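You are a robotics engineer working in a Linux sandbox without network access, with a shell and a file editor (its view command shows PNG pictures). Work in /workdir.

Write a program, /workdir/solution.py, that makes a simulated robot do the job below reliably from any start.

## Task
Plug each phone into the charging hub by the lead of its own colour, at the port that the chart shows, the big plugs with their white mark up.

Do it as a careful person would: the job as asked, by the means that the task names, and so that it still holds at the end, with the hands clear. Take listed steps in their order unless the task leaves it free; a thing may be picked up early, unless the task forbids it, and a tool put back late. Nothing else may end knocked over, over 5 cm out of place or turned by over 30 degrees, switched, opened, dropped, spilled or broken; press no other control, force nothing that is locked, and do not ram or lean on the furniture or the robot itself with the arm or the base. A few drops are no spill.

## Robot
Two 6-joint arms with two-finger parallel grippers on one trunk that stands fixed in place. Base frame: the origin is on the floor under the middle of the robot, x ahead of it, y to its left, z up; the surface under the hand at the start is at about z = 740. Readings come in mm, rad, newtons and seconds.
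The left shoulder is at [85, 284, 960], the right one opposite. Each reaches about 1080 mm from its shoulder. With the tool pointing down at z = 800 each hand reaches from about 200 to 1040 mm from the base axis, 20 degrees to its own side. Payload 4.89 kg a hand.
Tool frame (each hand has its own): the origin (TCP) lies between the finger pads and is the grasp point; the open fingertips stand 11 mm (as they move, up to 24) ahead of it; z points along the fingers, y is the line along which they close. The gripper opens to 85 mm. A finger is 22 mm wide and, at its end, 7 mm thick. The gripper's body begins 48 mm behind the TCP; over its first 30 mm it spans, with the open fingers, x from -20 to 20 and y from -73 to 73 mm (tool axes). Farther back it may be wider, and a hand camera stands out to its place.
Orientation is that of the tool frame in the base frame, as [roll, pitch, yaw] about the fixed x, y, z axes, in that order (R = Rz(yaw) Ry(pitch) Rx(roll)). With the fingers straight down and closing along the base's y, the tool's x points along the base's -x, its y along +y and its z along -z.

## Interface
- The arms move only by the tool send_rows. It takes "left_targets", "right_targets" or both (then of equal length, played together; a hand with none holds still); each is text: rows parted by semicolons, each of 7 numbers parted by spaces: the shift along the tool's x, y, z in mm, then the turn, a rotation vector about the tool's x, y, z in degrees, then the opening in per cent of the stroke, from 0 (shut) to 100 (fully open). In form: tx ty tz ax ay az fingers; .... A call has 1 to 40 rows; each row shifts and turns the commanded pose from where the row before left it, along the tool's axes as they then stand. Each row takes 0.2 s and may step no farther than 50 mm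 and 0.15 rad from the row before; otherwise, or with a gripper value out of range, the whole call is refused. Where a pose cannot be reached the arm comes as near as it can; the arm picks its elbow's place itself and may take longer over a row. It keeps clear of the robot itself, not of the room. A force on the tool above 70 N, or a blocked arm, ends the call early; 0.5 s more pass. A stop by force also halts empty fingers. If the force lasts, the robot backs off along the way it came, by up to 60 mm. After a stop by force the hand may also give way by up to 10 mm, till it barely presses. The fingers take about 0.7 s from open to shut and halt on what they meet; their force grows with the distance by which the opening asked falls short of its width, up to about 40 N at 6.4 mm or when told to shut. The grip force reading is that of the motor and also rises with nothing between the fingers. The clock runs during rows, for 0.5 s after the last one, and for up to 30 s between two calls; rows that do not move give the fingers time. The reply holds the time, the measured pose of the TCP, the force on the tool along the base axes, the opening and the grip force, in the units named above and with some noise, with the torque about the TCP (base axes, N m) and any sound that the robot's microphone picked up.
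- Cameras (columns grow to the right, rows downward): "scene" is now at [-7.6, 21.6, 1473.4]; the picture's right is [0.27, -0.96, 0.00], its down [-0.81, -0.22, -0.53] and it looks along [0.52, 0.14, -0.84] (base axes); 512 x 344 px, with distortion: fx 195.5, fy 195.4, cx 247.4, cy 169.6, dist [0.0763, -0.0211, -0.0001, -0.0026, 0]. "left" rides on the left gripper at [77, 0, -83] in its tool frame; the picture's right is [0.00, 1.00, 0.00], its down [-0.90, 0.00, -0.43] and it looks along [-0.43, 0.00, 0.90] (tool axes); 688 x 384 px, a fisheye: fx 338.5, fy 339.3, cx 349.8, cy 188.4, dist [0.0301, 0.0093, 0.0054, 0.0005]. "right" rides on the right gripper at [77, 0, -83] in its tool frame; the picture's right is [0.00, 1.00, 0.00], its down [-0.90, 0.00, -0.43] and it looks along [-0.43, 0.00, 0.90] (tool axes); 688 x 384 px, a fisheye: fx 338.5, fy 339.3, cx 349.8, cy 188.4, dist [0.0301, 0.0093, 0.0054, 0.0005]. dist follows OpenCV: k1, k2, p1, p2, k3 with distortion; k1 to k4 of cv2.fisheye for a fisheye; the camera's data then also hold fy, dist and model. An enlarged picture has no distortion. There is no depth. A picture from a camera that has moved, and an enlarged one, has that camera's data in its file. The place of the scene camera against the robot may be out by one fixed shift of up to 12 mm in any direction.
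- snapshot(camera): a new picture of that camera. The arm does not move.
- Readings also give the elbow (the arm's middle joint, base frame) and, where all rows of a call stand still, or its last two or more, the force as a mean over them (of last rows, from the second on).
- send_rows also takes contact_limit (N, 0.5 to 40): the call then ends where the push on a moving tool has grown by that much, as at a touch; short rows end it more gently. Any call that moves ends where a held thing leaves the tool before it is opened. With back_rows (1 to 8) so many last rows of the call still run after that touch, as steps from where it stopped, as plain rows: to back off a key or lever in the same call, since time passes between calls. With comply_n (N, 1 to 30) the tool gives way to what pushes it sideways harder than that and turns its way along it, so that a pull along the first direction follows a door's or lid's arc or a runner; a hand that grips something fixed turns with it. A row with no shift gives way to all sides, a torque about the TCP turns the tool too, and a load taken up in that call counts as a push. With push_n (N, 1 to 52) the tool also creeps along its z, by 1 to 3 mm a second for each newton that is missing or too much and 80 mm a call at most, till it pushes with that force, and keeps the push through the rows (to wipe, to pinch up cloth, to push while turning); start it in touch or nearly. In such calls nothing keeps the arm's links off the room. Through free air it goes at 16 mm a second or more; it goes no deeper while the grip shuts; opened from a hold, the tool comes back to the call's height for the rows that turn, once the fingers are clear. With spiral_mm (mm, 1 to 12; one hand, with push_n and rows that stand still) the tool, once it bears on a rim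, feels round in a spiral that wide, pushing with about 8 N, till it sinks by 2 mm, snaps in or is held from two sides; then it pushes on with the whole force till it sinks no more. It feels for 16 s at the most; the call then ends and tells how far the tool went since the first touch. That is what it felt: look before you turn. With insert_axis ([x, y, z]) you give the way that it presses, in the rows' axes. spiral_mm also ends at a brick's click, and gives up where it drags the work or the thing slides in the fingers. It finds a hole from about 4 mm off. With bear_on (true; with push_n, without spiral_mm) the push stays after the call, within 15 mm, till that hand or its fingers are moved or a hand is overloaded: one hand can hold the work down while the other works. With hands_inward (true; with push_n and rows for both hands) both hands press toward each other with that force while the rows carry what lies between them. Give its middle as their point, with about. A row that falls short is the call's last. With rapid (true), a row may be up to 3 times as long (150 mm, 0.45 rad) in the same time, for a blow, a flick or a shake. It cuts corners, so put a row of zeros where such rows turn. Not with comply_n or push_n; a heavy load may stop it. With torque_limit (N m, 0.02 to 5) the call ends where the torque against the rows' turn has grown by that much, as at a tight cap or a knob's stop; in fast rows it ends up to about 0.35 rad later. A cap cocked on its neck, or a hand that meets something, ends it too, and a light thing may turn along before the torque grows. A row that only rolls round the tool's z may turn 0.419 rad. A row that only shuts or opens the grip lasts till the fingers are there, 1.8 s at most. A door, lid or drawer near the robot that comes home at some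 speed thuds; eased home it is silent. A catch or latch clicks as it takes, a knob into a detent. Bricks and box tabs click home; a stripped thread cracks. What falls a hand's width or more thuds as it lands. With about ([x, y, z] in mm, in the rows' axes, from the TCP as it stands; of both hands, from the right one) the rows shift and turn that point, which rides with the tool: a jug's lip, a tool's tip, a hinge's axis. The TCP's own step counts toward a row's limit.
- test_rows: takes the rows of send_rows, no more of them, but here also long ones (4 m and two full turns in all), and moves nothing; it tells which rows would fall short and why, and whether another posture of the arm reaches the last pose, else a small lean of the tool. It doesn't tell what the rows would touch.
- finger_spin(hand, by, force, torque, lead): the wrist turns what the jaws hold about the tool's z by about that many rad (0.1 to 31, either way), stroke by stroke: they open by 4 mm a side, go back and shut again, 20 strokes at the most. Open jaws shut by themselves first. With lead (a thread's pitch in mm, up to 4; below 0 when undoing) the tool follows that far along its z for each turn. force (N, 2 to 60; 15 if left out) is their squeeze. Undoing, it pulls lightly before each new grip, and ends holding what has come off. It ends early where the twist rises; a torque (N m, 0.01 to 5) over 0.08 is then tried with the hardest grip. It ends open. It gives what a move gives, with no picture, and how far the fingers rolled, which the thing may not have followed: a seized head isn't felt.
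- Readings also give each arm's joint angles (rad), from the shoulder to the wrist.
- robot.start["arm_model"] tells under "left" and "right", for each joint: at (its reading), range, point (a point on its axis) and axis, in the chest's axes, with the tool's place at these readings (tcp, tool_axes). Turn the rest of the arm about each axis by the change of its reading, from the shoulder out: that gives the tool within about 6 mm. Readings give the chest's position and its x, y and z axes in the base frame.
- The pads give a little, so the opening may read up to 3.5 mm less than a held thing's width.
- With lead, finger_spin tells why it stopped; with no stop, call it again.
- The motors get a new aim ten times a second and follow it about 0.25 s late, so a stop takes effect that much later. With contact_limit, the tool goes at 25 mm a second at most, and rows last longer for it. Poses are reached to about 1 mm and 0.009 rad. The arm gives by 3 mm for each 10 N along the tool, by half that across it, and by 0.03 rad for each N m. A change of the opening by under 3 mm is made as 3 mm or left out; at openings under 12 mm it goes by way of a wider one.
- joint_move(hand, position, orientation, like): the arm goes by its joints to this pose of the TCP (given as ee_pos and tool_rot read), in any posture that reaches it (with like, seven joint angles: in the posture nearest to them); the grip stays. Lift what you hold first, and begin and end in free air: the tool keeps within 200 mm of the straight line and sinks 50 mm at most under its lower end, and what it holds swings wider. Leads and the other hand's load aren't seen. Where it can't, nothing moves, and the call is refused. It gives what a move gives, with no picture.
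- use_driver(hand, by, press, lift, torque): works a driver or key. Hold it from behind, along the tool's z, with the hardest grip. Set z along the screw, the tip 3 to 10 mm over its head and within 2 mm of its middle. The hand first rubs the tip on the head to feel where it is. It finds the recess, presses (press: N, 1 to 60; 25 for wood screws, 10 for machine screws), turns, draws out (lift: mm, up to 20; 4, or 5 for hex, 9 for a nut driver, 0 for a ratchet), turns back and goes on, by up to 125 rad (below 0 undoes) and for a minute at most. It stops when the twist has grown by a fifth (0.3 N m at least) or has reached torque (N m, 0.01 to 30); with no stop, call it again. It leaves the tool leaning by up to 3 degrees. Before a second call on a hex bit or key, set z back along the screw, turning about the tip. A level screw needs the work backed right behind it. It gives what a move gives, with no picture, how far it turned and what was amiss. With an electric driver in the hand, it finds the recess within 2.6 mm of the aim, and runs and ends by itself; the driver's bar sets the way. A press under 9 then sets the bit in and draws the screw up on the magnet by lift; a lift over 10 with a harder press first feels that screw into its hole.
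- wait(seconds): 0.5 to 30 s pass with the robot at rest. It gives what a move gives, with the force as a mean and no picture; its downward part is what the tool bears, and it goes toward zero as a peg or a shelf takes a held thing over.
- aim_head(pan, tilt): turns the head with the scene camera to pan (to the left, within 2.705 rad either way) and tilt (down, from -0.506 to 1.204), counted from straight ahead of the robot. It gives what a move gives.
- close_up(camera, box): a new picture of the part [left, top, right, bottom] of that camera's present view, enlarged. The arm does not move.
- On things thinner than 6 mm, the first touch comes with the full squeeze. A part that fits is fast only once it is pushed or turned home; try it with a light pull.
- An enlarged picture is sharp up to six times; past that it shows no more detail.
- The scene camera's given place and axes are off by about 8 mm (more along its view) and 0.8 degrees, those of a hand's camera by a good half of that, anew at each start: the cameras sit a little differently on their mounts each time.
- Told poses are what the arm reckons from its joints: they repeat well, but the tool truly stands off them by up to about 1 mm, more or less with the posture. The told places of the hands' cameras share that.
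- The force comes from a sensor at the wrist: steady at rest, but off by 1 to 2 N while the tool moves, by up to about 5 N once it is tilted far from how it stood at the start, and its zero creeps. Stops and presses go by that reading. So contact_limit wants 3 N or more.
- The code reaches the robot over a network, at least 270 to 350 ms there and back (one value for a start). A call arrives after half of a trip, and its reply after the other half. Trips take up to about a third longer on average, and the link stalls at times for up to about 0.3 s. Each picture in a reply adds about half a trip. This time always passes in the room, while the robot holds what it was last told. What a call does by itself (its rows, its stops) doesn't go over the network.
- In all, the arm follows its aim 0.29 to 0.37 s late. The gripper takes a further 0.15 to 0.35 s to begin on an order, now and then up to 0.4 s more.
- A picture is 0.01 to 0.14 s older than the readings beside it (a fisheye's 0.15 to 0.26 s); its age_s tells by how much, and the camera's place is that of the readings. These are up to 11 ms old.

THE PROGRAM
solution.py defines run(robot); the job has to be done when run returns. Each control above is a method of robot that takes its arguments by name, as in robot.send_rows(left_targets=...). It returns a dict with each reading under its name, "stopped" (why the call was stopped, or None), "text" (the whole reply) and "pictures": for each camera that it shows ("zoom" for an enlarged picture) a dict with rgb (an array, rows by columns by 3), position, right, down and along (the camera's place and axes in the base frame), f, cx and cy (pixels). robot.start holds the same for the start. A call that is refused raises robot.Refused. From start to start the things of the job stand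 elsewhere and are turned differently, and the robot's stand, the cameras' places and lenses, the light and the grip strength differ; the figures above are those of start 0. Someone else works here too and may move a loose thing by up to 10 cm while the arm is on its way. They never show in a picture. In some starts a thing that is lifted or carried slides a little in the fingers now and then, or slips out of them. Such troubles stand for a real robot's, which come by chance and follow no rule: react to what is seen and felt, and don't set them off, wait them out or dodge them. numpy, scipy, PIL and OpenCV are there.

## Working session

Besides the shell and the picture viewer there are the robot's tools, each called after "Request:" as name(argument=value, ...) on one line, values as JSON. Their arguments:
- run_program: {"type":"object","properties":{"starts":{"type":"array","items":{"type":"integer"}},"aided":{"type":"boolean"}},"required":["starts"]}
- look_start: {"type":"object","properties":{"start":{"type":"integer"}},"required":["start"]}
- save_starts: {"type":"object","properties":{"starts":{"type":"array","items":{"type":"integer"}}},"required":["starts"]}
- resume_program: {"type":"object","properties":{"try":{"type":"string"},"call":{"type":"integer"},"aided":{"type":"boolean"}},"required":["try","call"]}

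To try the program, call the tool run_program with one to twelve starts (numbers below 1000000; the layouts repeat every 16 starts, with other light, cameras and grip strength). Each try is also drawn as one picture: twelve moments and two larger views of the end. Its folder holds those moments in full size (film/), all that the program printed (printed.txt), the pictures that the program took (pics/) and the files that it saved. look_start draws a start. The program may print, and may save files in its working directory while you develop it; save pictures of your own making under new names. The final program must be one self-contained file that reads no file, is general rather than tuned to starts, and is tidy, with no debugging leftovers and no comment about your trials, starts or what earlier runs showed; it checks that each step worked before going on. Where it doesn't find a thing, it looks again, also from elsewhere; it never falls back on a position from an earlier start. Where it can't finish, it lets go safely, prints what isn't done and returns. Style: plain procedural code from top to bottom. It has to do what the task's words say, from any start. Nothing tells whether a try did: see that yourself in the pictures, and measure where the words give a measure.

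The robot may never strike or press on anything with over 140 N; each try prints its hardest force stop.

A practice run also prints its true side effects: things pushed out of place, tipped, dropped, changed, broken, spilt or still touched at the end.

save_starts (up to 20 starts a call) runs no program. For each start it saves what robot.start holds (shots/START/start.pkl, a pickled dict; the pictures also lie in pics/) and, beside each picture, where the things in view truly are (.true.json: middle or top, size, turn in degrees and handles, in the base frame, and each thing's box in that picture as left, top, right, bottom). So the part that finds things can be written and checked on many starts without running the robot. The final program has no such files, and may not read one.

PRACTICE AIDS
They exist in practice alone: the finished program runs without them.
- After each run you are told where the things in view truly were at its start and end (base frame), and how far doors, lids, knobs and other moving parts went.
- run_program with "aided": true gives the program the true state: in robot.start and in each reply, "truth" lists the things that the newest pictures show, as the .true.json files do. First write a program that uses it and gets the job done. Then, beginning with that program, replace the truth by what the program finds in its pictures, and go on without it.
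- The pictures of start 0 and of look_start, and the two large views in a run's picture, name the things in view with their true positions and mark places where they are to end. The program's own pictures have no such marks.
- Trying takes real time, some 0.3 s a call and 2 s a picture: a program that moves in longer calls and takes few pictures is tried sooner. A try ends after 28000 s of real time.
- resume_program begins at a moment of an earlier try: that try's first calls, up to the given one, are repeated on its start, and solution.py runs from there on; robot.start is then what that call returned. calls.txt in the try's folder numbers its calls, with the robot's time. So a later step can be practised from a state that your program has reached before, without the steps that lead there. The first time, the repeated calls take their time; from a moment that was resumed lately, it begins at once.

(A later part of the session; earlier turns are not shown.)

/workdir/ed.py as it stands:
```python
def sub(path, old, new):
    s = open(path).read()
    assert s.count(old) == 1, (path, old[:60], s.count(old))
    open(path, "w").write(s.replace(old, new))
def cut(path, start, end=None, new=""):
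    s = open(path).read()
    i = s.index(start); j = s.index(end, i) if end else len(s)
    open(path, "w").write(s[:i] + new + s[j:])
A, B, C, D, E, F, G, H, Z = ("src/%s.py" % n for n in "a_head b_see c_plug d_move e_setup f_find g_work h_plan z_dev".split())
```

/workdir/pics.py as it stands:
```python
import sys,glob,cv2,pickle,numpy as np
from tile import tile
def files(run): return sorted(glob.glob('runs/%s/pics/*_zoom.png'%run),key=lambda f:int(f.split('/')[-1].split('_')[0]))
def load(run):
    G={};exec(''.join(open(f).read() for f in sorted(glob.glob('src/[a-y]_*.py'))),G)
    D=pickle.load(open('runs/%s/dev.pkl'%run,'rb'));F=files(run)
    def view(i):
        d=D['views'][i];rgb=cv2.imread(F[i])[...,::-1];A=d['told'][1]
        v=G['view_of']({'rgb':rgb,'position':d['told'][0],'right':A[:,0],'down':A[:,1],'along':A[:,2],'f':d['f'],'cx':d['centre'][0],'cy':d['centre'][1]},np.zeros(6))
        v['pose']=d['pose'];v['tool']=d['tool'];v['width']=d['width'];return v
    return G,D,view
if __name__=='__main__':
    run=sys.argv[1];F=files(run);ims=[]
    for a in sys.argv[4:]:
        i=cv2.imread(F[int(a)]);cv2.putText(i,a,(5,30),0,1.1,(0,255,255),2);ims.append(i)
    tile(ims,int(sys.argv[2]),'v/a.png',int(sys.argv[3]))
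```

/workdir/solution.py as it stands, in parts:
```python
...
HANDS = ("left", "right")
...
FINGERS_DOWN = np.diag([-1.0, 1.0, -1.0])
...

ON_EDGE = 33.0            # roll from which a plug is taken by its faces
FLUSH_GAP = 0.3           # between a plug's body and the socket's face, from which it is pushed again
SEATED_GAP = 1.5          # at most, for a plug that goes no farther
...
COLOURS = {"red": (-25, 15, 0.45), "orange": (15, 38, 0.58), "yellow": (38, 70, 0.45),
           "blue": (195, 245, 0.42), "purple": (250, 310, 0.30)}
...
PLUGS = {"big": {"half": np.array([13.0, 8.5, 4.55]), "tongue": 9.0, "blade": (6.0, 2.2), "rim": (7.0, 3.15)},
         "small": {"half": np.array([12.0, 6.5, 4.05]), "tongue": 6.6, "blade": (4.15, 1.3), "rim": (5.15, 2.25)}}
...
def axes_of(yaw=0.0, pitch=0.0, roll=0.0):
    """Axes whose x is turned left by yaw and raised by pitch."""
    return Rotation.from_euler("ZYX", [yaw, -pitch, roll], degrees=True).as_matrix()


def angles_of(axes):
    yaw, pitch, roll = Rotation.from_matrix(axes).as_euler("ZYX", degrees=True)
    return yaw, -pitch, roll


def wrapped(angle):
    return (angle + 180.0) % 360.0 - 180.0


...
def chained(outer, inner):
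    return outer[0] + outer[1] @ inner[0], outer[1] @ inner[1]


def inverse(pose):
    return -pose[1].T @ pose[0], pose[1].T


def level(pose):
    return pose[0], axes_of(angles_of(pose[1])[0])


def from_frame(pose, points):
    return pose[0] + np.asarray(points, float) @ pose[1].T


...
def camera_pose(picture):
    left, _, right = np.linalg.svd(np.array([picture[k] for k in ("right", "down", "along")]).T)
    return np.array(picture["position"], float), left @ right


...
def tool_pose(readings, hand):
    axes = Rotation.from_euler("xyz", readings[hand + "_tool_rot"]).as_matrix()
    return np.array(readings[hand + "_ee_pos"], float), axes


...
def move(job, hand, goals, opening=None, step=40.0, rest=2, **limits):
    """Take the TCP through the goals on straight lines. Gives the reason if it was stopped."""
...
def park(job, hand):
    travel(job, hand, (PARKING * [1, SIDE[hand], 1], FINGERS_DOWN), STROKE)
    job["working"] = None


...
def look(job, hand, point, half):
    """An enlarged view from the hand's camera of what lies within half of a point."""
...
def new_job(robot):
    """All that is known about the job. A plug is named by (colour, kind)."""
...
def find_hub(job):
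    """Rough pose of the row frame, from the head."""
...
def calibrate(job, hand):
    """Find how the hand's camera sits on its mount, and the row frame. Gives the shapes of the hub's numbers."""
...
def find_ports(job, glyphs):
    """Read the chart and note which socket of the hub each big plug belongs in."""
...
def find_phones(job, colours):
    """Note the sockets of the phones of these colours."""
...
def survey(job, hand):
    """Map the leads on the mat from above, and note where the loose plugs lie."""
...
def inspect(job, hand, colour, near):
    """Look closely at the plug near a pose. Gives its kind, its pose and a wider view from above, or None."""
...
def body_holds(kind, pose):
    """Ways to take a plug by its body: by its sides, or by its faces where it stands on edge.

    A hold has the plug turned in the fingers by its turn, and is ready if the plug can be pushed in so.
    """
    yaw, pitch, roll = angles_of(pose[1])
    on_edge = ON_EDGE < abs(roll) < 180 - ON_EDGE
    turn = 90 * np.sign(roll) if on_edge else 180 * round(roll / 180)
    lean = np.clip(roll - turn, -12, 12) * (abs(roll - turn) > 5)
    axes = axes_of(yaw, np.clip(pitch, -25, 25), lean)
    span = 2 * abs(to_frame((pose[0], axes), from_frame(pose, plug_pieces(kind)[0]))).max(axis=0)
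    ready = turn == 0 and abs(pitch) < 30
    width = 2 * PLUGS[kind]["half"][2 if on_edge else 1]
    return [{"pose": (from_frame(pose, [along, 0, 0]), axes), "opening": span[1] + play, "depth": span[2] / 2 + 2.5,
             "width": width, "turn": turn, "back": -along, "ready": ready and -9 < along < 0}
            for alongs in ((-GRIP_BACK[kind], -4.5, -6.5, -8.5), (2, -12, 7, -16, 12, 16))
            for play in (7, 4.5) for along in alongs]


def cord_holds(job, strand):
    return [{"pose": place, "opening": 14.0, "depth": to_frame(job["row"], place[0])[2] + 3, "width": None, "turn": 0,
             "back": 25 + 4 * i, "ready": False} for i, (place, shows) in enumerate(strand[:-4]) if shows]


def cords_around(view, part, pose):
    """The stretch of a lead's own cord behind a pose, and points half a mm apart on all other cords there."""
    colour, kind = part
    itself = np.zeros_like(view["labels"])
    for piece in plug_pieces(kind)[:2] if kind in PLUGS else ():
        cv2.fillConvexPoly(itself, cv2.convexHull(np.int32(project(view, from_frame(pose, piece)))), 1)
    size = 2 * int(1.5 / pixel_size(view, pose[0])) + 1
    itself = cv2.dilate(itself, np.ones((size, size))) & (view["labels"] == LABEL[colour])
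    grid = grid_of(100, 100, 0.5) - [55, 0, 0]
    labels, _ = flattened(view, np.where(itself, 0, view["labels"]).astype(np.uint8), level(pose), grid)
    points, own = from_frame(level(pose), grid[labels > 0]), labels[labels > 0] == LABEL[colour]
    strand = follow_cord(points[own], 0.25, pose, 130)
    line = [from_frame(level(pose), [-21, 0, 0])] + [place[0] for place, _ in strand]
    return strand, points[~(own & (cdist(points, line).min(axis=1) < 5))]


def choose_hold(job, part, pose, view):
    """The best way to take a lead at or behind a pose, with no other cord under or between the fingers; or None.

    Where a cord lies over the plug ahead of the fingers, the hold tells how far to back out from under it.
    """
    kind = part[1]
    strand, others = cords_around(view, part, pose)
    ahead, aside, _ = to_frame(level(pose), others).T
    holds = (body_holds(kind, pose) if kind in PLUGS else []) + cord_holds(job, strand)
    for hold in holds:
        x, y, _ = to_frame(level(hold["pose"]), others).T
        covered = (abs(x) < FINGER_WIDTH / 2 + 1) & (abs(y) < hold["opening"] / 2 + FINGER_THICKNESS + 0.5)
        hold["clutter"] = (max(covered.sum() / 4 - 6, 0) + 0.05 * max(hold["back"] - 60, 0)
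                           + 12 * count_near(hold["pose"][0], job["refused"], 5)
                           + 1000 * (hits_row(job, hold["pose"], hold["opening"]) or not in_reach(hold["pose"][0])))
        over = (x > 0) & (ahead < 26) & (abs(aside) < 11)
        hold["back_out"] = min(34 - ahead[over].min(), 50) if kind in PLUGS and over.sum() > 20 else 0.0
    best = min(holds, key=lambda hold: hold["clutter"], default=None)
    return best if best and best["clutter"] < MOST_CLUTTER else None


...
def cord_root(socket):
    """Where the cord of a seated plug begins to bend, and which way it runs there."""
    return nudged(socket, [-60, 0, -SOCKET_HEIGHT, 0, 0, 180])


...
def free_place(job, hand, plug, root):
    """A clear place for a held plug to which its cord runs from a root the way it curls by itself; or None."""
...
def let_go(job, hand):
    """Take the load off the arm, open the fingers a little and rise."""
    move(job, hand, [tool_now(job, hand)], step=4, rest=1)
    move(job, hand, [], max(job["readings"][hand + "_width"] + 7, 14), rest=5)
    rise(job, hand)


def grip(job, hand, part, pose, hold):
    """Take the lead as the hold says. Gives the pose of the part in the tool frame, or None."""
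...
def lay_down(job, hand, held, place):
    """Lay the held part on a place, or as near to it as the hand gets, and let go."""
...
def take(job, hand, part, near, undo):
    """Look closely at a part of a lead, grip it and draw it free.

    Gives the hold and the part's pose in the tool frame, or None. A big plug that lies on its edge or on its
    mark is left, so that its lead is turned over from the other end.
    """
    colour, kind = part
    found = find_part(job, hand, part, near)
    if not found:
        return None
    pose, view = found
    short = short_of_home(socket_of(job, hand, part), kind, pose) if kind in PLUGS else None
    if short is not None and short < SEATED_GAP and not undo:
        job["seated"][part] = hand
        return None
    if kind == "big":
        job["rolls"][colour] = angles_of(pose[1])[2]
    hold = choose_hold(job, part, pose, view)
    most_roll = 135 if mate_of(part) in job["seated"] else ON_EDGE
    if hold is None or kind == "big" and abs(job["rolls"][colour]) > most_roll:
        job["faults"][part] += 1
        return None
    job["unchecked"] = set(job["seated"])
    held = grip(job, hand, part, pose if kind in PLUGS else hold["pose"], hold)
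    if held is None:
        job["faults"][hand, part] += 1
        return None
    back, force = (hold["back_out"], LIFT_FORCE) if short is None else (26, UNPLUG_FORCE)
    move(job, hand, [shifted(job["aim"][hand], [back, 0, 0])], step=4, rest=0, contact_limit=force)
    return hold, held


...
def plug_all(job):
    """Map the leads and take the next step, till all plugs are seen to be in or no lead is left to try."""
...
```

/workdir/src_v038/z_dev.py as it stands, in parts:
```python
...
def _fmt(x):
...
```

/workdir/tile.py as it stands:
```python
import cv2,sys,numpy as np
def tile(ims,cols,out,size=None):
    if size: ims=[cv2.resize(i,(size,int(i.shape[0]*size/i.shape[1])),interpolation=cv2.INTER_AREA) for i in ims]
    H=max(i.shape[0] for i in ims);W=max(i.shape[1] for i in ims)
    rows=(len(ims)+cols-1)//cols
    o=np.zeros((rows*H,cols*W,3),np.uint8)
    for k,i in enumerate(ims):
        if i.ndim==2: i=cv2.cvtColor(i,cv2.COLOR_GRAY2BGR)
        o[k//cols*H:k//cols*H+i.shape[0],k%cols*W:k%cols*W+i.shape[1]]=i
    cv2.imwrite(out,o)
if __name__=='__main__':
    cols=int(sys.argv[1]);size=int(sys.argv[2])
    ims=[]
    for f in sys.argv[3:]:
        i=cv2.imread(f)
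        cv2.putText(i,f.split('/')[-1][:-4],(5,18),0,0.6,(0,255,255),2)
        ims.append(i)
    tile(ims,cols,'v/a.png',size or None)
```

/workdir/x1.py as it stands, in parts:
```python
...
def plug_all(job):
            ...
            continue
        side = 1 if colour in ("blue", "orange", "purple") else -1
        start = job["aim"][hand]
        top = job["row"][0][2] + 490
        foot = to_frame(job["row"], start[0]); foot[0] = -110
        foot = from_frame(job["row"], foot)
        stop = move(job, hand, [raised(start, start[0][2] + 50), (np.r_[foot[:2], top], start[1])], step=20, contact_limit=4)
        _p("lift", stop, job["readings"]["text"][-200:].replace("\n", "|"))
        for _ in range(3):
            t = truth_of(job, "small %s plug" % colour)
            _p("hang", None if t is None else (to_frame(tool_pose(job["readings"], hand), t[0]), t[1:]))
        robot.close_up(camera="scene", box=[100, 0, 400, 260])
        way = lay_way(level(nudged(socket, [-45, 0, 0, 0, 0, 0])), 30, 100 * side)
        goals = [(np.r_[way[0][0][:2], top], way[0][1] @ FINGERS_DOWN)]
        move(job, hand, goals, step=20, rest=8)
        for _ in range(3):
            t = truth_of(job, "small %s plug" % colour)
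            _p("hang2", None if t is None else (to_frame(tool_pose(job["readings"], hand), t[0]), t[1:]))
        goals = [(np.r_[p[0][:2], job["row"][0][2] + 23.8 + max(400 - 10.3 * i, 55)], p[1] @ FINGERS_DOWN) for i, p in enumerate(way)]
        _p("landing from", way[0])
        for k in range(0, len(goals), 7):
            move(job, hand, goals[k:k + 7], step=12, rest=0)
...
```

View /workdir/v/a.png

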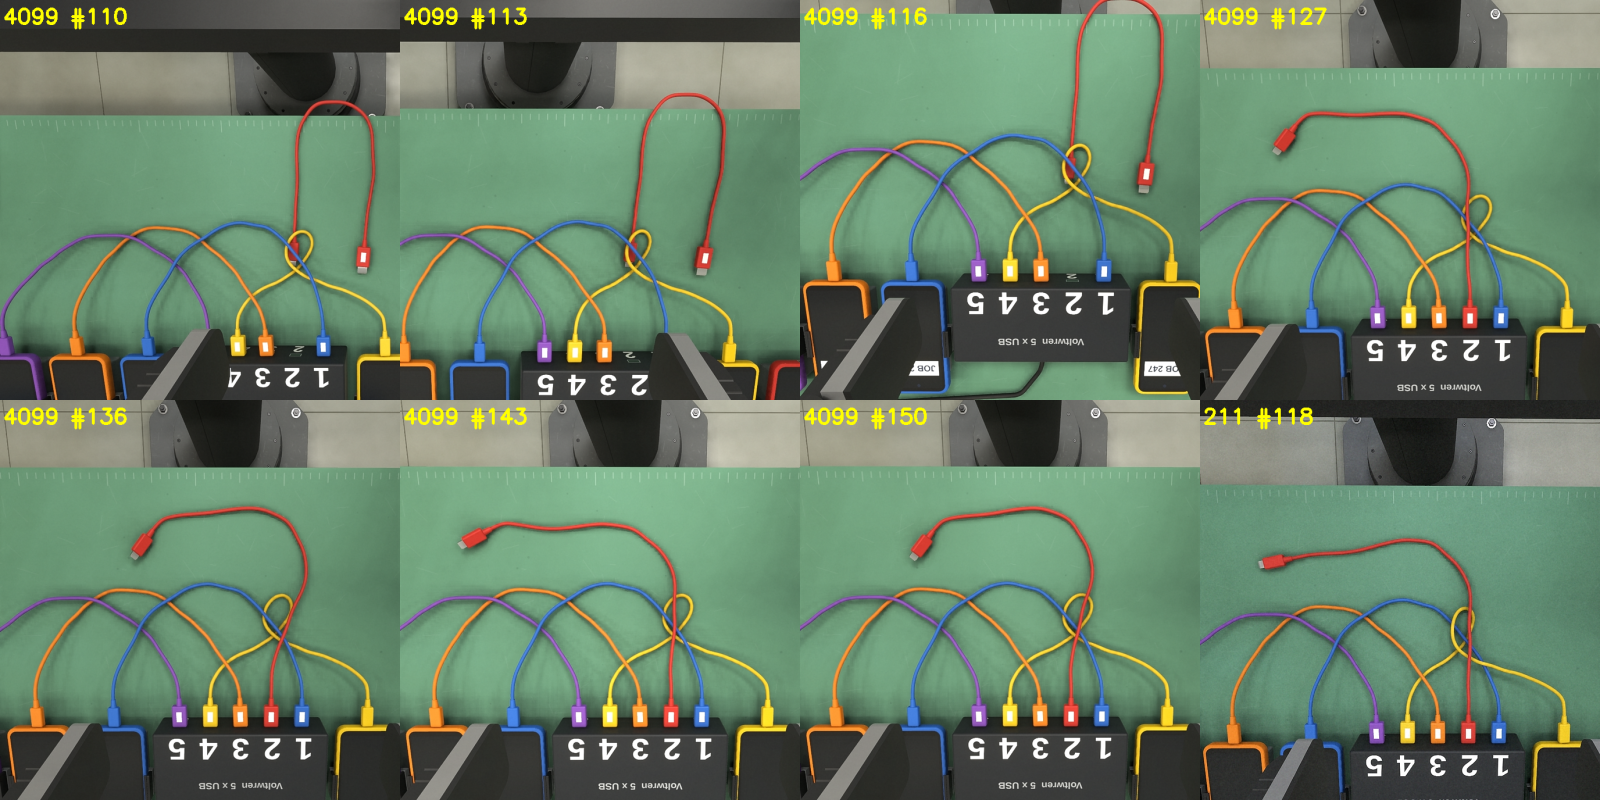

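```bash
cd /workdir && cat > x11.py <<'EOF'

# ================= experiment: harness for tries of the final build
import os as _os
START = int(_os.getcwd().split("start")[-1])
def prepared(robot, seated):
    S = _pickle.load(open("/workdir/shots/%d/start.pkl" % START, "rb"))
    robot.start["pictures"] = S["pictures"]
    job = new_job(robot)
    job["camera"] = {h: chained(inverse(tool_pose(S, h)), camera_pose(S["pictures"][h])) for h in HANDS}
    job["working"] = max(HANDS, key=lambda h: -abs(tool_pose(robot.start, h)[0][1]))
    cache = "/workdir/shots/%d/job.pkl" % START
    if _os.path.exists(cache):
        job.update(_pickle.load(open(cache, "rb")))
    else:
        job["row"] = (np.array([530.0, 0, 740]), np.eye(3))
        for hand in HANDS:
            park(job, hand)
        find_hub(job)
        for hand in HANDS:
            glyphs = calibrate(job, hand)
        find_phones(job, COLOURS)
        park(job, job["working"])
        find_ports(job, glyphs)
        _pickle.dump({k: job[k] for k in ("row", "sockets", "mount")}, open("job.pkl", "wb"))
    for plug in seated:
        job["seated"][plug] = "left" if job["sockets"][plug][0][1] > 60 else "right"
    return job
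def kink_of(job, view, part, pose):
    strand, _ = cords_around(view, part, pose)
    return [int(wrapped(angles_of(p[1])[0] - angles_of(pose[1])[0])) for p, _ in strand[:16]]
EOF
cat > x12.py <<'EOF'

def _run(robot):
    part = "red", "small"
    job = prepared(robot, [(c, k) for c in COLOURS for k in PLUGS if (c, k) != part])
    hand = "left"
    survey(job, hand)
    near = job["loose"][part]
    for back in (3, 3, 6, None):
        kind, pose, view = inspect(job, hand, "red", near)
        near = level(pose)
        _p("KINK", _fmt(pose), kink_of(job, view, part, pose))
        if back is None:
            break
        strand, _ = cords_around(view, part, pose)
        hold = cord_holds(job, strand)[back]
        hold["opening"] = 20
        if grip(job, hand, part, hold["pose"], hold):
            look(job, hand, hold["pose"][0], 50)
            move(job, hand, [], rest=10)
            let_go(job, hand)
EOF
cat src/[a-z]_*.py x11.py x12.py > solution.py; python3 -m py_compile solution.py; tail -1 runs/043_start4099/calls.txt
```

```text
864 1922.3 s send_rows
```

Request:
resume_program(try="043_start4099", call=864)

```text
start 4099: the program ran to its end; ended at 2141 s after 115 calls; force stops 0; side effects: none; picture: runs/045_start4099/film.png
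truly, at the start (base frame, mm): red lead middle [293.0, 137.0, 742.0]; big red plug middle [407.0, 172.0, 744.0], turned -95.0 degrees; small red plug middle [399.0, 82.0, 744.0], turned -95.0 degrees; yellow lead middle [293.0, -168.0, 744.0]; big yellow plug middle [411.0, -144.0, 744.0], turned -100.0 degrees; small yellow plug middle [394.0, -232.0, 744.0], turned -101.0 degrees; blue lead middle [383.0, 250.0, 742.0]; big blue plug middle [494.0, 295.0, 744.0], turned -90.0 degrees; small blue plug middle [493.0, 205.0, 744.0], turned -90.0 degrees; orange lead middle [345.0, 38.0, 742.0]; big orange plug middle [467.0, 61.0, 744.0], turned -107.0 degrees; small orange plug middle [440.0, -25.0, 744.0], turned -107.0 degrees; purple lead middle [354.0, -131.0, 742.0]; big purple plug middle [467.0, -91.0, 744.0], turned -93.0 degrees; small purple plug middle [462.0, -181.0, 744.0], turned -93.0 degrees
truly, at the end (base frame, mm): red lead middle [350.0, 15.0, 749.0]; big red plug middle [517.0, 86.0, 772.0], turned -90.0 degrees; small red plug middle [305.0, -150.0, 748.0], turned -159.0 degrees; yellow lead middle [438.0, 101.0, 756.0]; big yellow plug middle [517.0, 14.0, 772.0], turned -91.0 degrees; small yellow plug middle [517.0, 200.0, 772.0], turned -88.0 degrees; blue lead middle [419.0, 12.0, 756.0]; big blue plug middle [517.0, 122.0, 772.0], turned -90.0 degrees; small blue plug middle [517.0, -100.0, 772.0], turned -91.0 degrees; orange lead middle [422.0, -76.0, 755.0]; big orange plug middle [517.0, 50.0, 772.0], turned -88.0 degrees; small orange plug middle [517.0, -190.0, 772.0], turned -90.0 degrees; purple lead middle [426.0, -151.0, 757.0]; big purple plug middle [517.0, -22.0, 772.0], turned -90.0 degrees; small purple plug middle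 [517.0, -280.0, 772.0], turned -90.0 degrees; boxed phone middle [385.0, -617.0, 748.0], turned 0.0 degrees
Chart: red 2, orange 3, yellow 4, blue 1, purple 5
time 2140.9 seated 9 tries {}
```

```bash
cd /workdir && cp final_a.py solution.py && cp runs/045_start4099/job.pkl shots/4099/job.pkl; grep -v " pic " runs/045_start4099/dev.txt | cut -c1-190 | tail -28; grep -c " pic " runs/045_start4099/dev.txt; python3 - <<'EOF'
from pics import files
import cv2
from tile import tile
F=files('045_start4099')
ims=[]
for k in range(len(F)-21,len(F)-3):
    i=cv2.imread(F[k]);cv2.putText(i,str(k),(5,40),0,1.5,(0,255,255),3);ims.append(i)
tile(ims,5,'v/a.png',260)
EOF
```

```text
1950.9 calibrated left [2.72, -0.79, 5.93, -0.36, 0.02, 0.1] [530.   49.9 738.5] -0.16
1983.6 calibrated right [0.72, -0.18, 3.5, 0.23, -0.81, -0.02] [531.2  50.1 739. ] -0.18
2006.3 survey 0 red.s[-219 -198  -50]
2006.3 crossings p/o b/o b/y o/y r/y o/y b/y r/b b/p
2016.5    inspect (left red) -> (small <[-218.8 -196.2    8.8] [-47.6  11.6 -34. ]> {..})
2016.5 KINK <[-218.8 -196.2    8.8] [-47.6  11.6 -34. ]> [0, -2, -6, -12, -20, -28, -33, -36, -40, -42, -44, -45, -46, -46, -46, -46]
2016.5    can_reach (left) -> True
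2028.2        mv l [-240.9 -166.9   25.1] err [0.3 0.  4.3] F [0.2 0.2 0.5] w 19.6 3.5 stopped in row 6 (left hand): limit 
2032.6        mv l [-241.  -167.1   25.8] err  F [ 0.   0.3 -0.3] w 3.1 None  
2032.6    grip (left (red small)) -> <[ 0.3 -0.2 17. ] [ 0.3 -0.  -0.3]>
2050.9    inspect (left red) -> (small <[-224.4 -200.6    8.1] [-59.6  10.9 -25.4]> {..})
2050.9 KINK <[-224.4 -200.6    8.1] [-59.6  10.9 -25.4]> [-1, -2, -5, -9, -13, -18, -22, -25, -28, -30, -31, -32, -33, -33, -32, -32]
2050.9    can_reach (left) -> True
2062.8        mv l [-241.2 -167.    25.5] err [-0.3  0.6  4.7] F [-0.5 -0.2  0.5] w 19.6 3.5 stopped in row 6 (left hand): limit 
2067.1        mv l [-241.2 -167.    26.3] err  F [ 0.2  0.4 -0.1] w 3.1 None  
2067.1    grip (left (red small)) -> <[-0.7  0.  18.2] [-0.   0.4 -0. ]>
2085.6    inspect (left red) -> (small <[-226.7 -202.     7.9] [-64.3  10.8 -24.7]> {..})
2085.6 KINK <[-226.7 -202.     7.9] [-64.3  10.8 -24.7]> [-1, -2, -4, -8, -13, -17, -20, -23, -25, -27, -28, -29, -29, -28, -29, -28]
2085.6    can_reach (left) -> True
2097.9        mv l [-240.4 -155.8   25.1] err [ 0.5 -0.2  4.3] F [0.  0.2 0.6] w 19.9 3.5 stopped in row 6 (left hand): limit 
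2102.4        mv l [-240.5 -156.    26.2] err  F [ 0.5  0.4 -0.2] w 3.1 None  
2102.4    grip (left (red small)) -> <[ 0.4 -0.4 18.3] [-0.1  0.1  0.1]>
2121.5    inspect (left red) -> (small <[-224.7 -201.9    7.4] [-63.9  10.9 -24.4]> {..})
2121.5 KINK <[-224.7 -201.9    7.4] [-63.9  10.9 -24.4]> [0, -1, -4, -8, -12, -17, -20, -23, -26, -27, -28, -29, -29, -28, -29, -28]
2133.9 survey 1 red.s[-225 -204  -70]
2133.9 crossings p/o b/o b/y o/y r/y b/y r/b b/p
42
```

View /workdir/v/a.png

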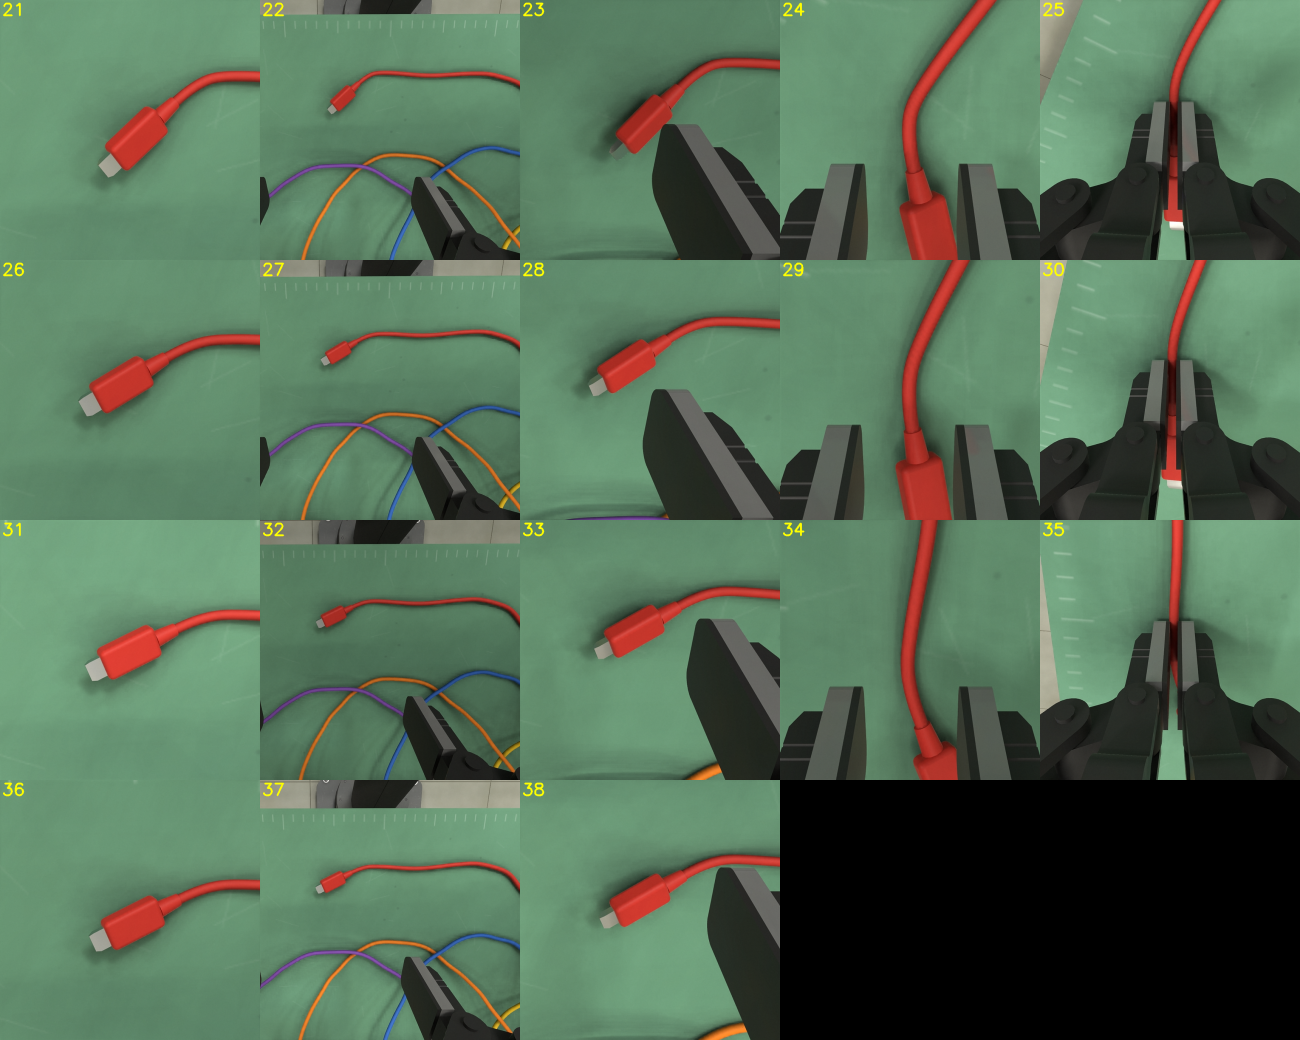

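```bash
cd /workdir && cp -r src src_v043 && python3 - <<'EOF'
from ed import *
sub(A,'''ON_EDGE = 33.0            # roll from which a plug is taken by its faces
''','''ON_EDGE = 42.0            # roll from which a plug is taken by its faces
RIGHTED = 18.0            # most roll against the pads that the closing fingers take out
KINK = 34.0               # bend of the cord behind a plug, and roll of that plug, from which the cord is squeezed
''')
sub(F,'''    lean = np.clip(roll - turn, -12, 12) * (abs(roll - turn) > 5)
''','''    most_lean = 12 if on_edge else max(12, abs(roll - turn) - RIGHTED)
    lean = np.clip(roll - turn, -most_lean, most_lean) * (abs(roll - turn) > 5)
''')
sub(F,'''def cords_around(view, part, pose):
''','''def kink_holds(job, pose, strand):
    """Ways to squeeze out a kink that keeps the plug ahead of it from lying flat."""
    yaw, _, roll = angles_of(pose[1])
    bend = wrapped(angles_of(strand[12][0][1])[0] - yaw)
    kinked = min(abs(bend), abs(roll), 180 - abs(roll)) > KINK
    return [dict(hold, opening=20.0, kink=True) for hold in cord_holds(job, strand) if kinked and 35 < hold["back"] < 48]


def cords_around(view, part, pose):
''')
sub(F,'''    holds = (body_holds(kind, pose) if kind in PLUGS else []) + cord_holds(job, strand)
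''','''    holds = (kink_holds(job, pose, strand) + body_holds(kind, pose) if kind in PLUGS else []) + cord_holds(job, strand)
''')
sub(G,'''    if hold is None or kind == "big" and abs(job["rolls"][colour]) > most_roll:
''','''    if hold is None or kind == "big" and abs(job["rolls"][colour]) > most_roll and "kink" not in hold:
''')
sub(G,'''        job["faults"][hand, part] += 1
        return None
    back, force''','''        job["faults"][hand, part] += 1
        return None
    if "kink" in hold:
        let_go(job, hand)
        return None
    back, force''')
sub(G,'''    mark is left, so that its lead is turned over from the other end.
''','''    mark is left, so that its lead is turned over from the other end. A kink is only squeezed.
''')
EOF
cat > x12.py <<'EOF'

def _run(robot):
    global KINK
    KINK = 90
    part = "red", "small"
    job = prepared(robot, [(c, k) for c in COLOURS for k in PLUGS if (c, k) != part])
    job["tries"]["red"] = 13
    globals()["check_seated"] = lambda job: None
    plug_all(job)
EOF
cat src/[a-z]_*.py x11.py x12.py > solution.py; python3 -m py_compile solution.py
```

```text
(no output)
```

Request:
resume_program(try="043_start4099", call=864)

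```text
start 4099: the program ran to its end; ended at 2022 s after 42 calls; force stops 0; side effects: none; picture: runs/046_start4099/film.png
truly, at the start (base frame, mm): red lead middle [293.0, 137.0, 742.0]; big red plug middle [407.0, 172.0, 744.0], turned -95.0 degrees; small red plug middle [399.0, 82.0, 744.0], turned -95.0 degrees; yellow lead middle [293.0, -168.0, 744.0]; big yellow plug middle [411.0, -144.0, 744.0], turned -100.0 degrees; small yellow plug middle [394.0, -232.0, 744.0], turned -101.0 degrees; blue lead middle [383.0, 250.0, 742.0]; big blue plug middle [494.0, 295.0, 744.0], turned -90.0 degrees; small blue plug middle [493.0, 205.0, 744.0], turned -90.0 degrees; orange lead middle [345.0, 38.0, 742.0]; big orange plug middle [467.0, 61.0, 744.0], turned -107.0 degrees; small orange plug middle [440.0, -25.0, 744.0], turned -107.0 degrees; purple lead middle [354.0, -131.0, 742.0]; big purple plug middle [467.0, -91.0, 744.0], turned -93.0 degrees; small purple plug middle [462.0, -181.0, 744.0], turned -93.0 degrees
truly, at the end (base frame, mm): red lead middle [425.0, 190.0, 771.0]; big red plug middle [517.0, 86.0, 772.0], turned -90.0 degrees; small red plug middle [517.0, 290.0, 772.0], turned -90.0 degrees; yellow lead middle [438.0, 101.0, 755.0]; big yellow plug middle [517.0, 14.0, 772.0], turned -91.0 degrees; small yellow plug middle [517.0, 200.0, 772.0], turned -88.0 degrees; blue lead middle [419.0, 12.0, 755.0]; big blue plug middle [517.0, 122.0, 772.0], turned -90.0 degrees; small blue plug middle [517.0, -100.0, 772.0], turned -91.0 degrees; orange lead middle [422.0, -76.0, 755.0]; big orange plug middle [517.0, 50.0, 772.0], turned -88.0 degrees; small orange plug middle [517.0, -190.0, 772.0], turned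 -90.0 degrees; purple lead middle [426.0, -151.0, 757.0]; big purple plug middle [517.0, -22.0, 772.0], turned -90.0 degrees; small purple plug middle [517.0, -280.0, 772.0], turned -90.0 degrees; boxed phone middle [385.0, -617.0, 748.0], turned 0.0 degrees
time 2022.0 seated 10 tries {'red': 14}
```

```bash
cd /workdir && grep -v " pic " runs/046_start4099/dev.txt | cut -c1-210 | sed -n 3,16p; cat > x12.py <<'EOF'

def _run(robot):
    global KINK
    part = "red", "small"
    job = prepared(robot, [(c, k) for c in COLOURS for k in PLUGS if (c, k) != part])
    hand = "left"
    survey(job, hand)
    KINK, keep = 90, KINK
    hold, held = take(job, hand, part, job["loose"][part], None)
    KINK = keep
    move(job, hand, [(from_frame(job["row"], [-150, 36, 250]), axes_of(180 - 60) @ FINGERS_DOWN * 1)] [:0] + [(from_frame(job["row"], [-150, 0, 250]), FINGERS_DOWN)], step=20)
    move(job, hand, [(from_frame(job["row"], [-150, 36, 450]), FINGERS_DOWN)], step=4, contact_limit=6)
    robot.wait(seconds=3)
    move(job, hand, [(from_frame(job["row"], [-180, -60, 200]), axes_of(-40) @ FINGERS_DOWN)], step=20)
    lay_down(job, hand, held, free_place(job, hand, part, cord_root(job["sockets"]["red", "big"])))
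    job["tries"]["red"] = 10
    job["unchecked"] = {("red", "big")}
    _check = check_seated
    def only_red(job):
        job["unchecked"] &= {("red", "big"), ("red", "small")}
        _check(job)
    globals()["check_seated"] = only_red
    plug_all(job)
EOF
cat src/[a-z]_*.py x11.py x12.py > solution.py; python3 -m py_compile solution.py
```

```text
1926.8 >> handle ((red small) <[-218.  -197.     4.5] [-50.2  -0.    0. ]>)
1926.8    can_reach (left) -> False
1926.8    can_reach (right) -> True
1937.2    measure_socket (right (red small)) -> <[ -1.3 240.4  32.4] [-0.2 -0.   0. ]>
1945.5    inspect (right red) -> (small <[-218.  -195.5    9.7] [-47.6  11.8 -34.3]> {..})
1945.5    choose_hold ((red small)) -> {pose:<[-219.6 -193.7    9.2] [-47.6  11.8 -16.3]>, opening:20.76, depth:7.81, width:13.00, turn:0, back:2.50, ready:True, clutter:0.00, back_out:0.00}
1945.5    can_reach (right) -> True
1956.7        mv r [-218.6 -186.1   29.6] err [-0.2  2.1  5.5] F [-0.1 -1.6  1.8] w 19.9 3.5 stopped in row 6 (right hand): limit 
1961.2        mv r [-218.2 -185.9   30.5] err  F [ 0.5 -0.8  1.8] w 14.0 None  
1961.2    grip (right (red small)) -> <[-2.7  0.  22.8] [ 0. -0.  0.]>
1985.7    carry (right) -> None
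1985.7    held_pose (right (red small)) -> <[-3.4  1.2 22.7] [0.  1.1 0. ]>
1988.3        mv r [-25.2 238.8  55.6] err [ 0.7 -0.4 -0. ] F [-0.5  0.   0.4] w 14.0 None  
1992.4        mv r [-21.  239.9  55.8] err [-12.6   0.6   0.2] F [-2.6  0.   0.1] w 14.0 14 stopped in row 10 (right hand): limit 
```

Request:
resume_program(try="043_start4099", call=864)

```text
start 4099: the program ran to its end; ended at 1971 s after 25 calls; force stops 0; side effects: none; picture: runs/047_start4099/film.png
truly, at the start (base frame, mm): red lead middle [293.0, 137.0, 742.0]; big red plug middle [407.0, 172.0, 744.0], turned -95.0 degrees; small red plug middle [399.0, 82.0, 744.0], turned -95.0 degrees; yellow lead middle [293.0, -168.0, 744.0]; big yellow plug middle [411.0, -144.0, 744.0], turned -100.0 degrees; small yellow plug middle [394.0, -232.0, 744.0], turned -101.0 degrees; blue lead middle [383.0, 250.0, 742.0]; big blue plug middle [494.0, 295.0, 744.0], turned -90.0 degrees; small blue plug middle [493.0, 205.0, 744.0], turned -90.0 degrees; orange lead middle [345.0, 38.0, 742.0]; big orange plug middle [467.0, 61.0, 744.0], turned -107.0 degrees; small orange plug middle [440.0, -25.0, 744.0], turned -107.0 degrees; purple lead middle [354.0, -131.0, 742.0]; big purple plug middle [467.0, -91.0, 744.0], turned -93.0 degrees; small purple plug middle [462.0, -181.0, 744.0], turned -93.0 degrees
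truly, at the end (base frame, mm): red lead middle [349.0, 17.0, 749.0]; big red plug middle [517.0, 86.0, 772.0], turned -90.0 degrees; small red plug middle [311.0, -145.0, 749.0], turned -145.0 degrees; yellow lead middle [438.0, 101.0, 755.0]; big yellow plug middle [517.0, 14.0, 772.0], turned -91.0 degrees; small yellow plug middle [517.0, 200.0, 772.0], turned -88.0 degrees; blue lead middle [419.0, 12.0, 755.0]; big blue plug middle [517.0, 122.0, 772.0], turned -90.0 degrees; small blue plug middle [517.0, -100.0, 772.0], turned -91.0 degrees; orange lead middle [422.0, -76.0, 755.0]; big orange plug middle [517.0, 50.0, 772.0], turned -88.0 degrees; small orange plug middle [517.0, -190.0, 772.0], turned -90.0 degrees; purple lead middle [426.0, -151.0, 757.0]; big purple plug middle [517.0, -22.0, 772.0], turned -90.0 degrees; small purple plug middle [517.0, -280.0, 772.0], turned -90.0 degrees; boxed phone middle [385.0, -617.0, 748.0], turned 0.0 degrees
Traceback (most recent call last):
  File "solution.py", line 1718, in run
    _run(robot)
    ~~~~^^^^^^^
  File "solution.py", line 1764, in _run
    hold, held = take(job, hand, part, job["loose"][part], None)
    ^^^^^^^^^^
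TypeError: cannot unpack non-iterable NoneType object

time 1971.2 seated 9 tries {}
```

```bash
cd /workdir && grep -v " pic " runs/047_start4099/dev.txt | cut -c1-230 | sed -n 3,9p; grep -v " pic " runs/046_start4099/dev.txt | cut -c1-170 | sed -n 17,24p;  python3 pics.py 046_start4099 3 380 8 9 10
```

```text
1938.2    inspect (left red) -> (small <[-218.5 -196.3    8.4] [-47.5  11.5 -33.8]> {..})
1938.2    choose_hold ((red small)) -> {pose:<[-220.2 -194.5    7.9] [-47.5  11.5 -15.8]>, opening:20.76, depth:7.81, width:13.00, turn:0, back:2.50, ready:True, clutter:0.00, back_out:0.00}
1938.2    can_reach (left) -> True
1949.3        mv l [-218.3 -187.2   30.2] err [1.  2.2 7.1] F [-1.4  0.8  0.2] w 20.7 3.5 stopped in row 5 (left hand): limit 
1954.1    grip (left (red small)) -> None
1954.1 Traceback (most recent call last):
  File "solution.py", line 1718, in run
1996.3        mv r [-17.6 240.   55.2] err [-13.4   0.7  -0.4] F [-3.1 -0.1  0.2] w 13.2 26 stopped in row 15 (right hand): limit 
2000.6        mv r [-11.6 240.2  55. ] err [-11.6   0.8  -0.6] F [-31.6  -3.9   4.4] w 12.9 38  ['heard: snap']
2000.6    push_home (right (red small)) -> True
2000.6    plug_in (right (red small)) -> True
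2010.6    see_in_socket (right (red small)) -> (<[-12.8 240.5  32.3] [ 0.1  0.2 -0.3]> 0.03)
2010.6    is_seated (right (red small)) -> True
2010.6    handle ((red small)) -> right
2015.1 survey 1 
```

View /workdir/v/a.png

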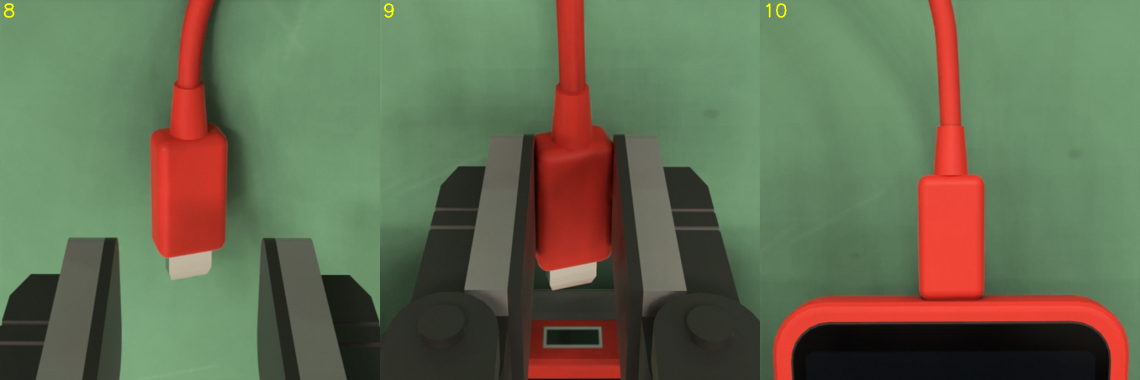

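```bash
cd /workdir && python3 - <<'EOF'
from ed import *
sub(A,'''RIGHTED = 18.0            # most roll against the pads that the closing fingers take out
KINK = 34.0               # bend of the cord behind a plug, and roll of that plug, from which the cord is squeezed
''','''MOST_SKEW = 18.0          # roll against the pads of a plug that is taken by its sides
KINK = 34.0               # bend of the cord just behind a plug
''')
sub(F,"abs(roll - turn) - RIGHTED)","abs(roll - turn) - MOST_SKEW)")
sub(F,'''    bend = wrapped(angles_of(strand[12][0][1])[0] - yaw)
    kinked = min(abs(bend), abs(roll), 180 - abs(roll)) > KINK
    return [dict(hold, opening=20.0, kink=True) for hold in cord_holds(job, strand) if kinked and 35 < hold["back"] < 48]
''','''    if abs(wrapped(angles_of(strand[12][0][1])[0] - yaw)) < KINK or min(abs(roll), 180 - abs(roll)) < MOST_SKEW:
        return []
    return [dict(hold, opening=20.0, kink=True) for hold in cord_holds(job, strand) if 35 < hold["back"] < 48]
''')
s=open('x12.py').read()
s=s.replace('''    KINK, keep = 90, KINK
    hold, held = take(job, hand, part, job["loose"][part], None)
    KINK = keep
''','''    for _ in range(3):
        got = take(job, hand, part, job["loose"][part], None)
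        if got:
            break
    hold, held = got
''')
open('x12.py','w').write(s)
EOF
cat src/[a-z]_*.py x11.py x12.py > solution.py; python3 -m py_compile solution.py
```

```text
(no output)
```

Request:
resume_program(try="043_start4099", call=864)

```text
start 4099: the program ran to its end; ended at 2391 s after 232 calls; force stops 0; side effects: none; picture: runs/048_start4099/film.png
truly, at the start (base frame, mm): red lead middle [293.0, 137.0, 742.0]; big red plug middle [407.0, 172.0, 744.0], turned -95.0 degrees; small red plug middle [399.0, 82.0, 744.0], turned -95.0 degrees; yellow lead middle [293.0, -168.0, 744.0]; big yellow plug middle [411.0, -144.0, 744.0], turned -100.0 degrees; small yellow plug middle [394.0, -232.0, 744.0], turned -101.0 degrees; blue lead middle [383.0, 250.0, 742.0]; big blue plug middle [494.0, 295.0, 744.0], turned -90.0 degrees; small blue plug middle [493.0, 205.0, 744.0], turned -90.0 degrees; orange lead middle [345.0, 38.0, 742.0]; big orange plug middle [467.0, 61.0, 744.0], turned -107.0 degrees; small orange plug middle [440.0, -25.0, 744.0], turned -107.0 degrees; purple lead middle [354.0, -131.0, 742.0]; big purple plug middle [467.0, -91.0, 744.0], turned -93.0 degrees; small purple plug middle [462.0, -181.0, 744.0], turned -93.0 degrees
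truly, at the end (base frame, mm): red lead middle [353.0, 15.0, 751.0]; big red plug middle [517.0, 86.0, 772.0], turned -90.0 degrees; small red plug middle [314.0, -141.0, 749.0], turned -124.0 degrees; yellow lead middle [438.0, 101.0, 756.0]; big yellow plug middle [517.0, 14.0, 772.0], turned -91.0 degrees; small yellow plug middle [517.0, 200.0, 772.0], turned -88.0 degrees; blue lead middle [419.0, 12.0, 756.0]; big blue plug middle [517.0, 122.0, 772.0], turned -90.0 degrees; small blue plug middle [517.0, -100.0, 772.0], turned -91.0 degrees; orange lead middle [422.0, -76.0, 755.0]; big orange plug middle [517.0, 50.0, 772.0], turned -88.0 degrees; small orange plug middle [517.0, -190.0, 772.0], turned -90.0 degrees; purple lead middle [426.0, -151.0, 757.0]; big purple plug middle [517.0, -22.0, 772.0], turned -90.0 degrees; small purple plug middle [517.0, -280.0, 772.0], turned -90.0 degrees; boxed phone middle [385.0, -617.0, 748.0], turned 0.0 degrees
time 2391.1 seated 9 tries {'red': 16}
```

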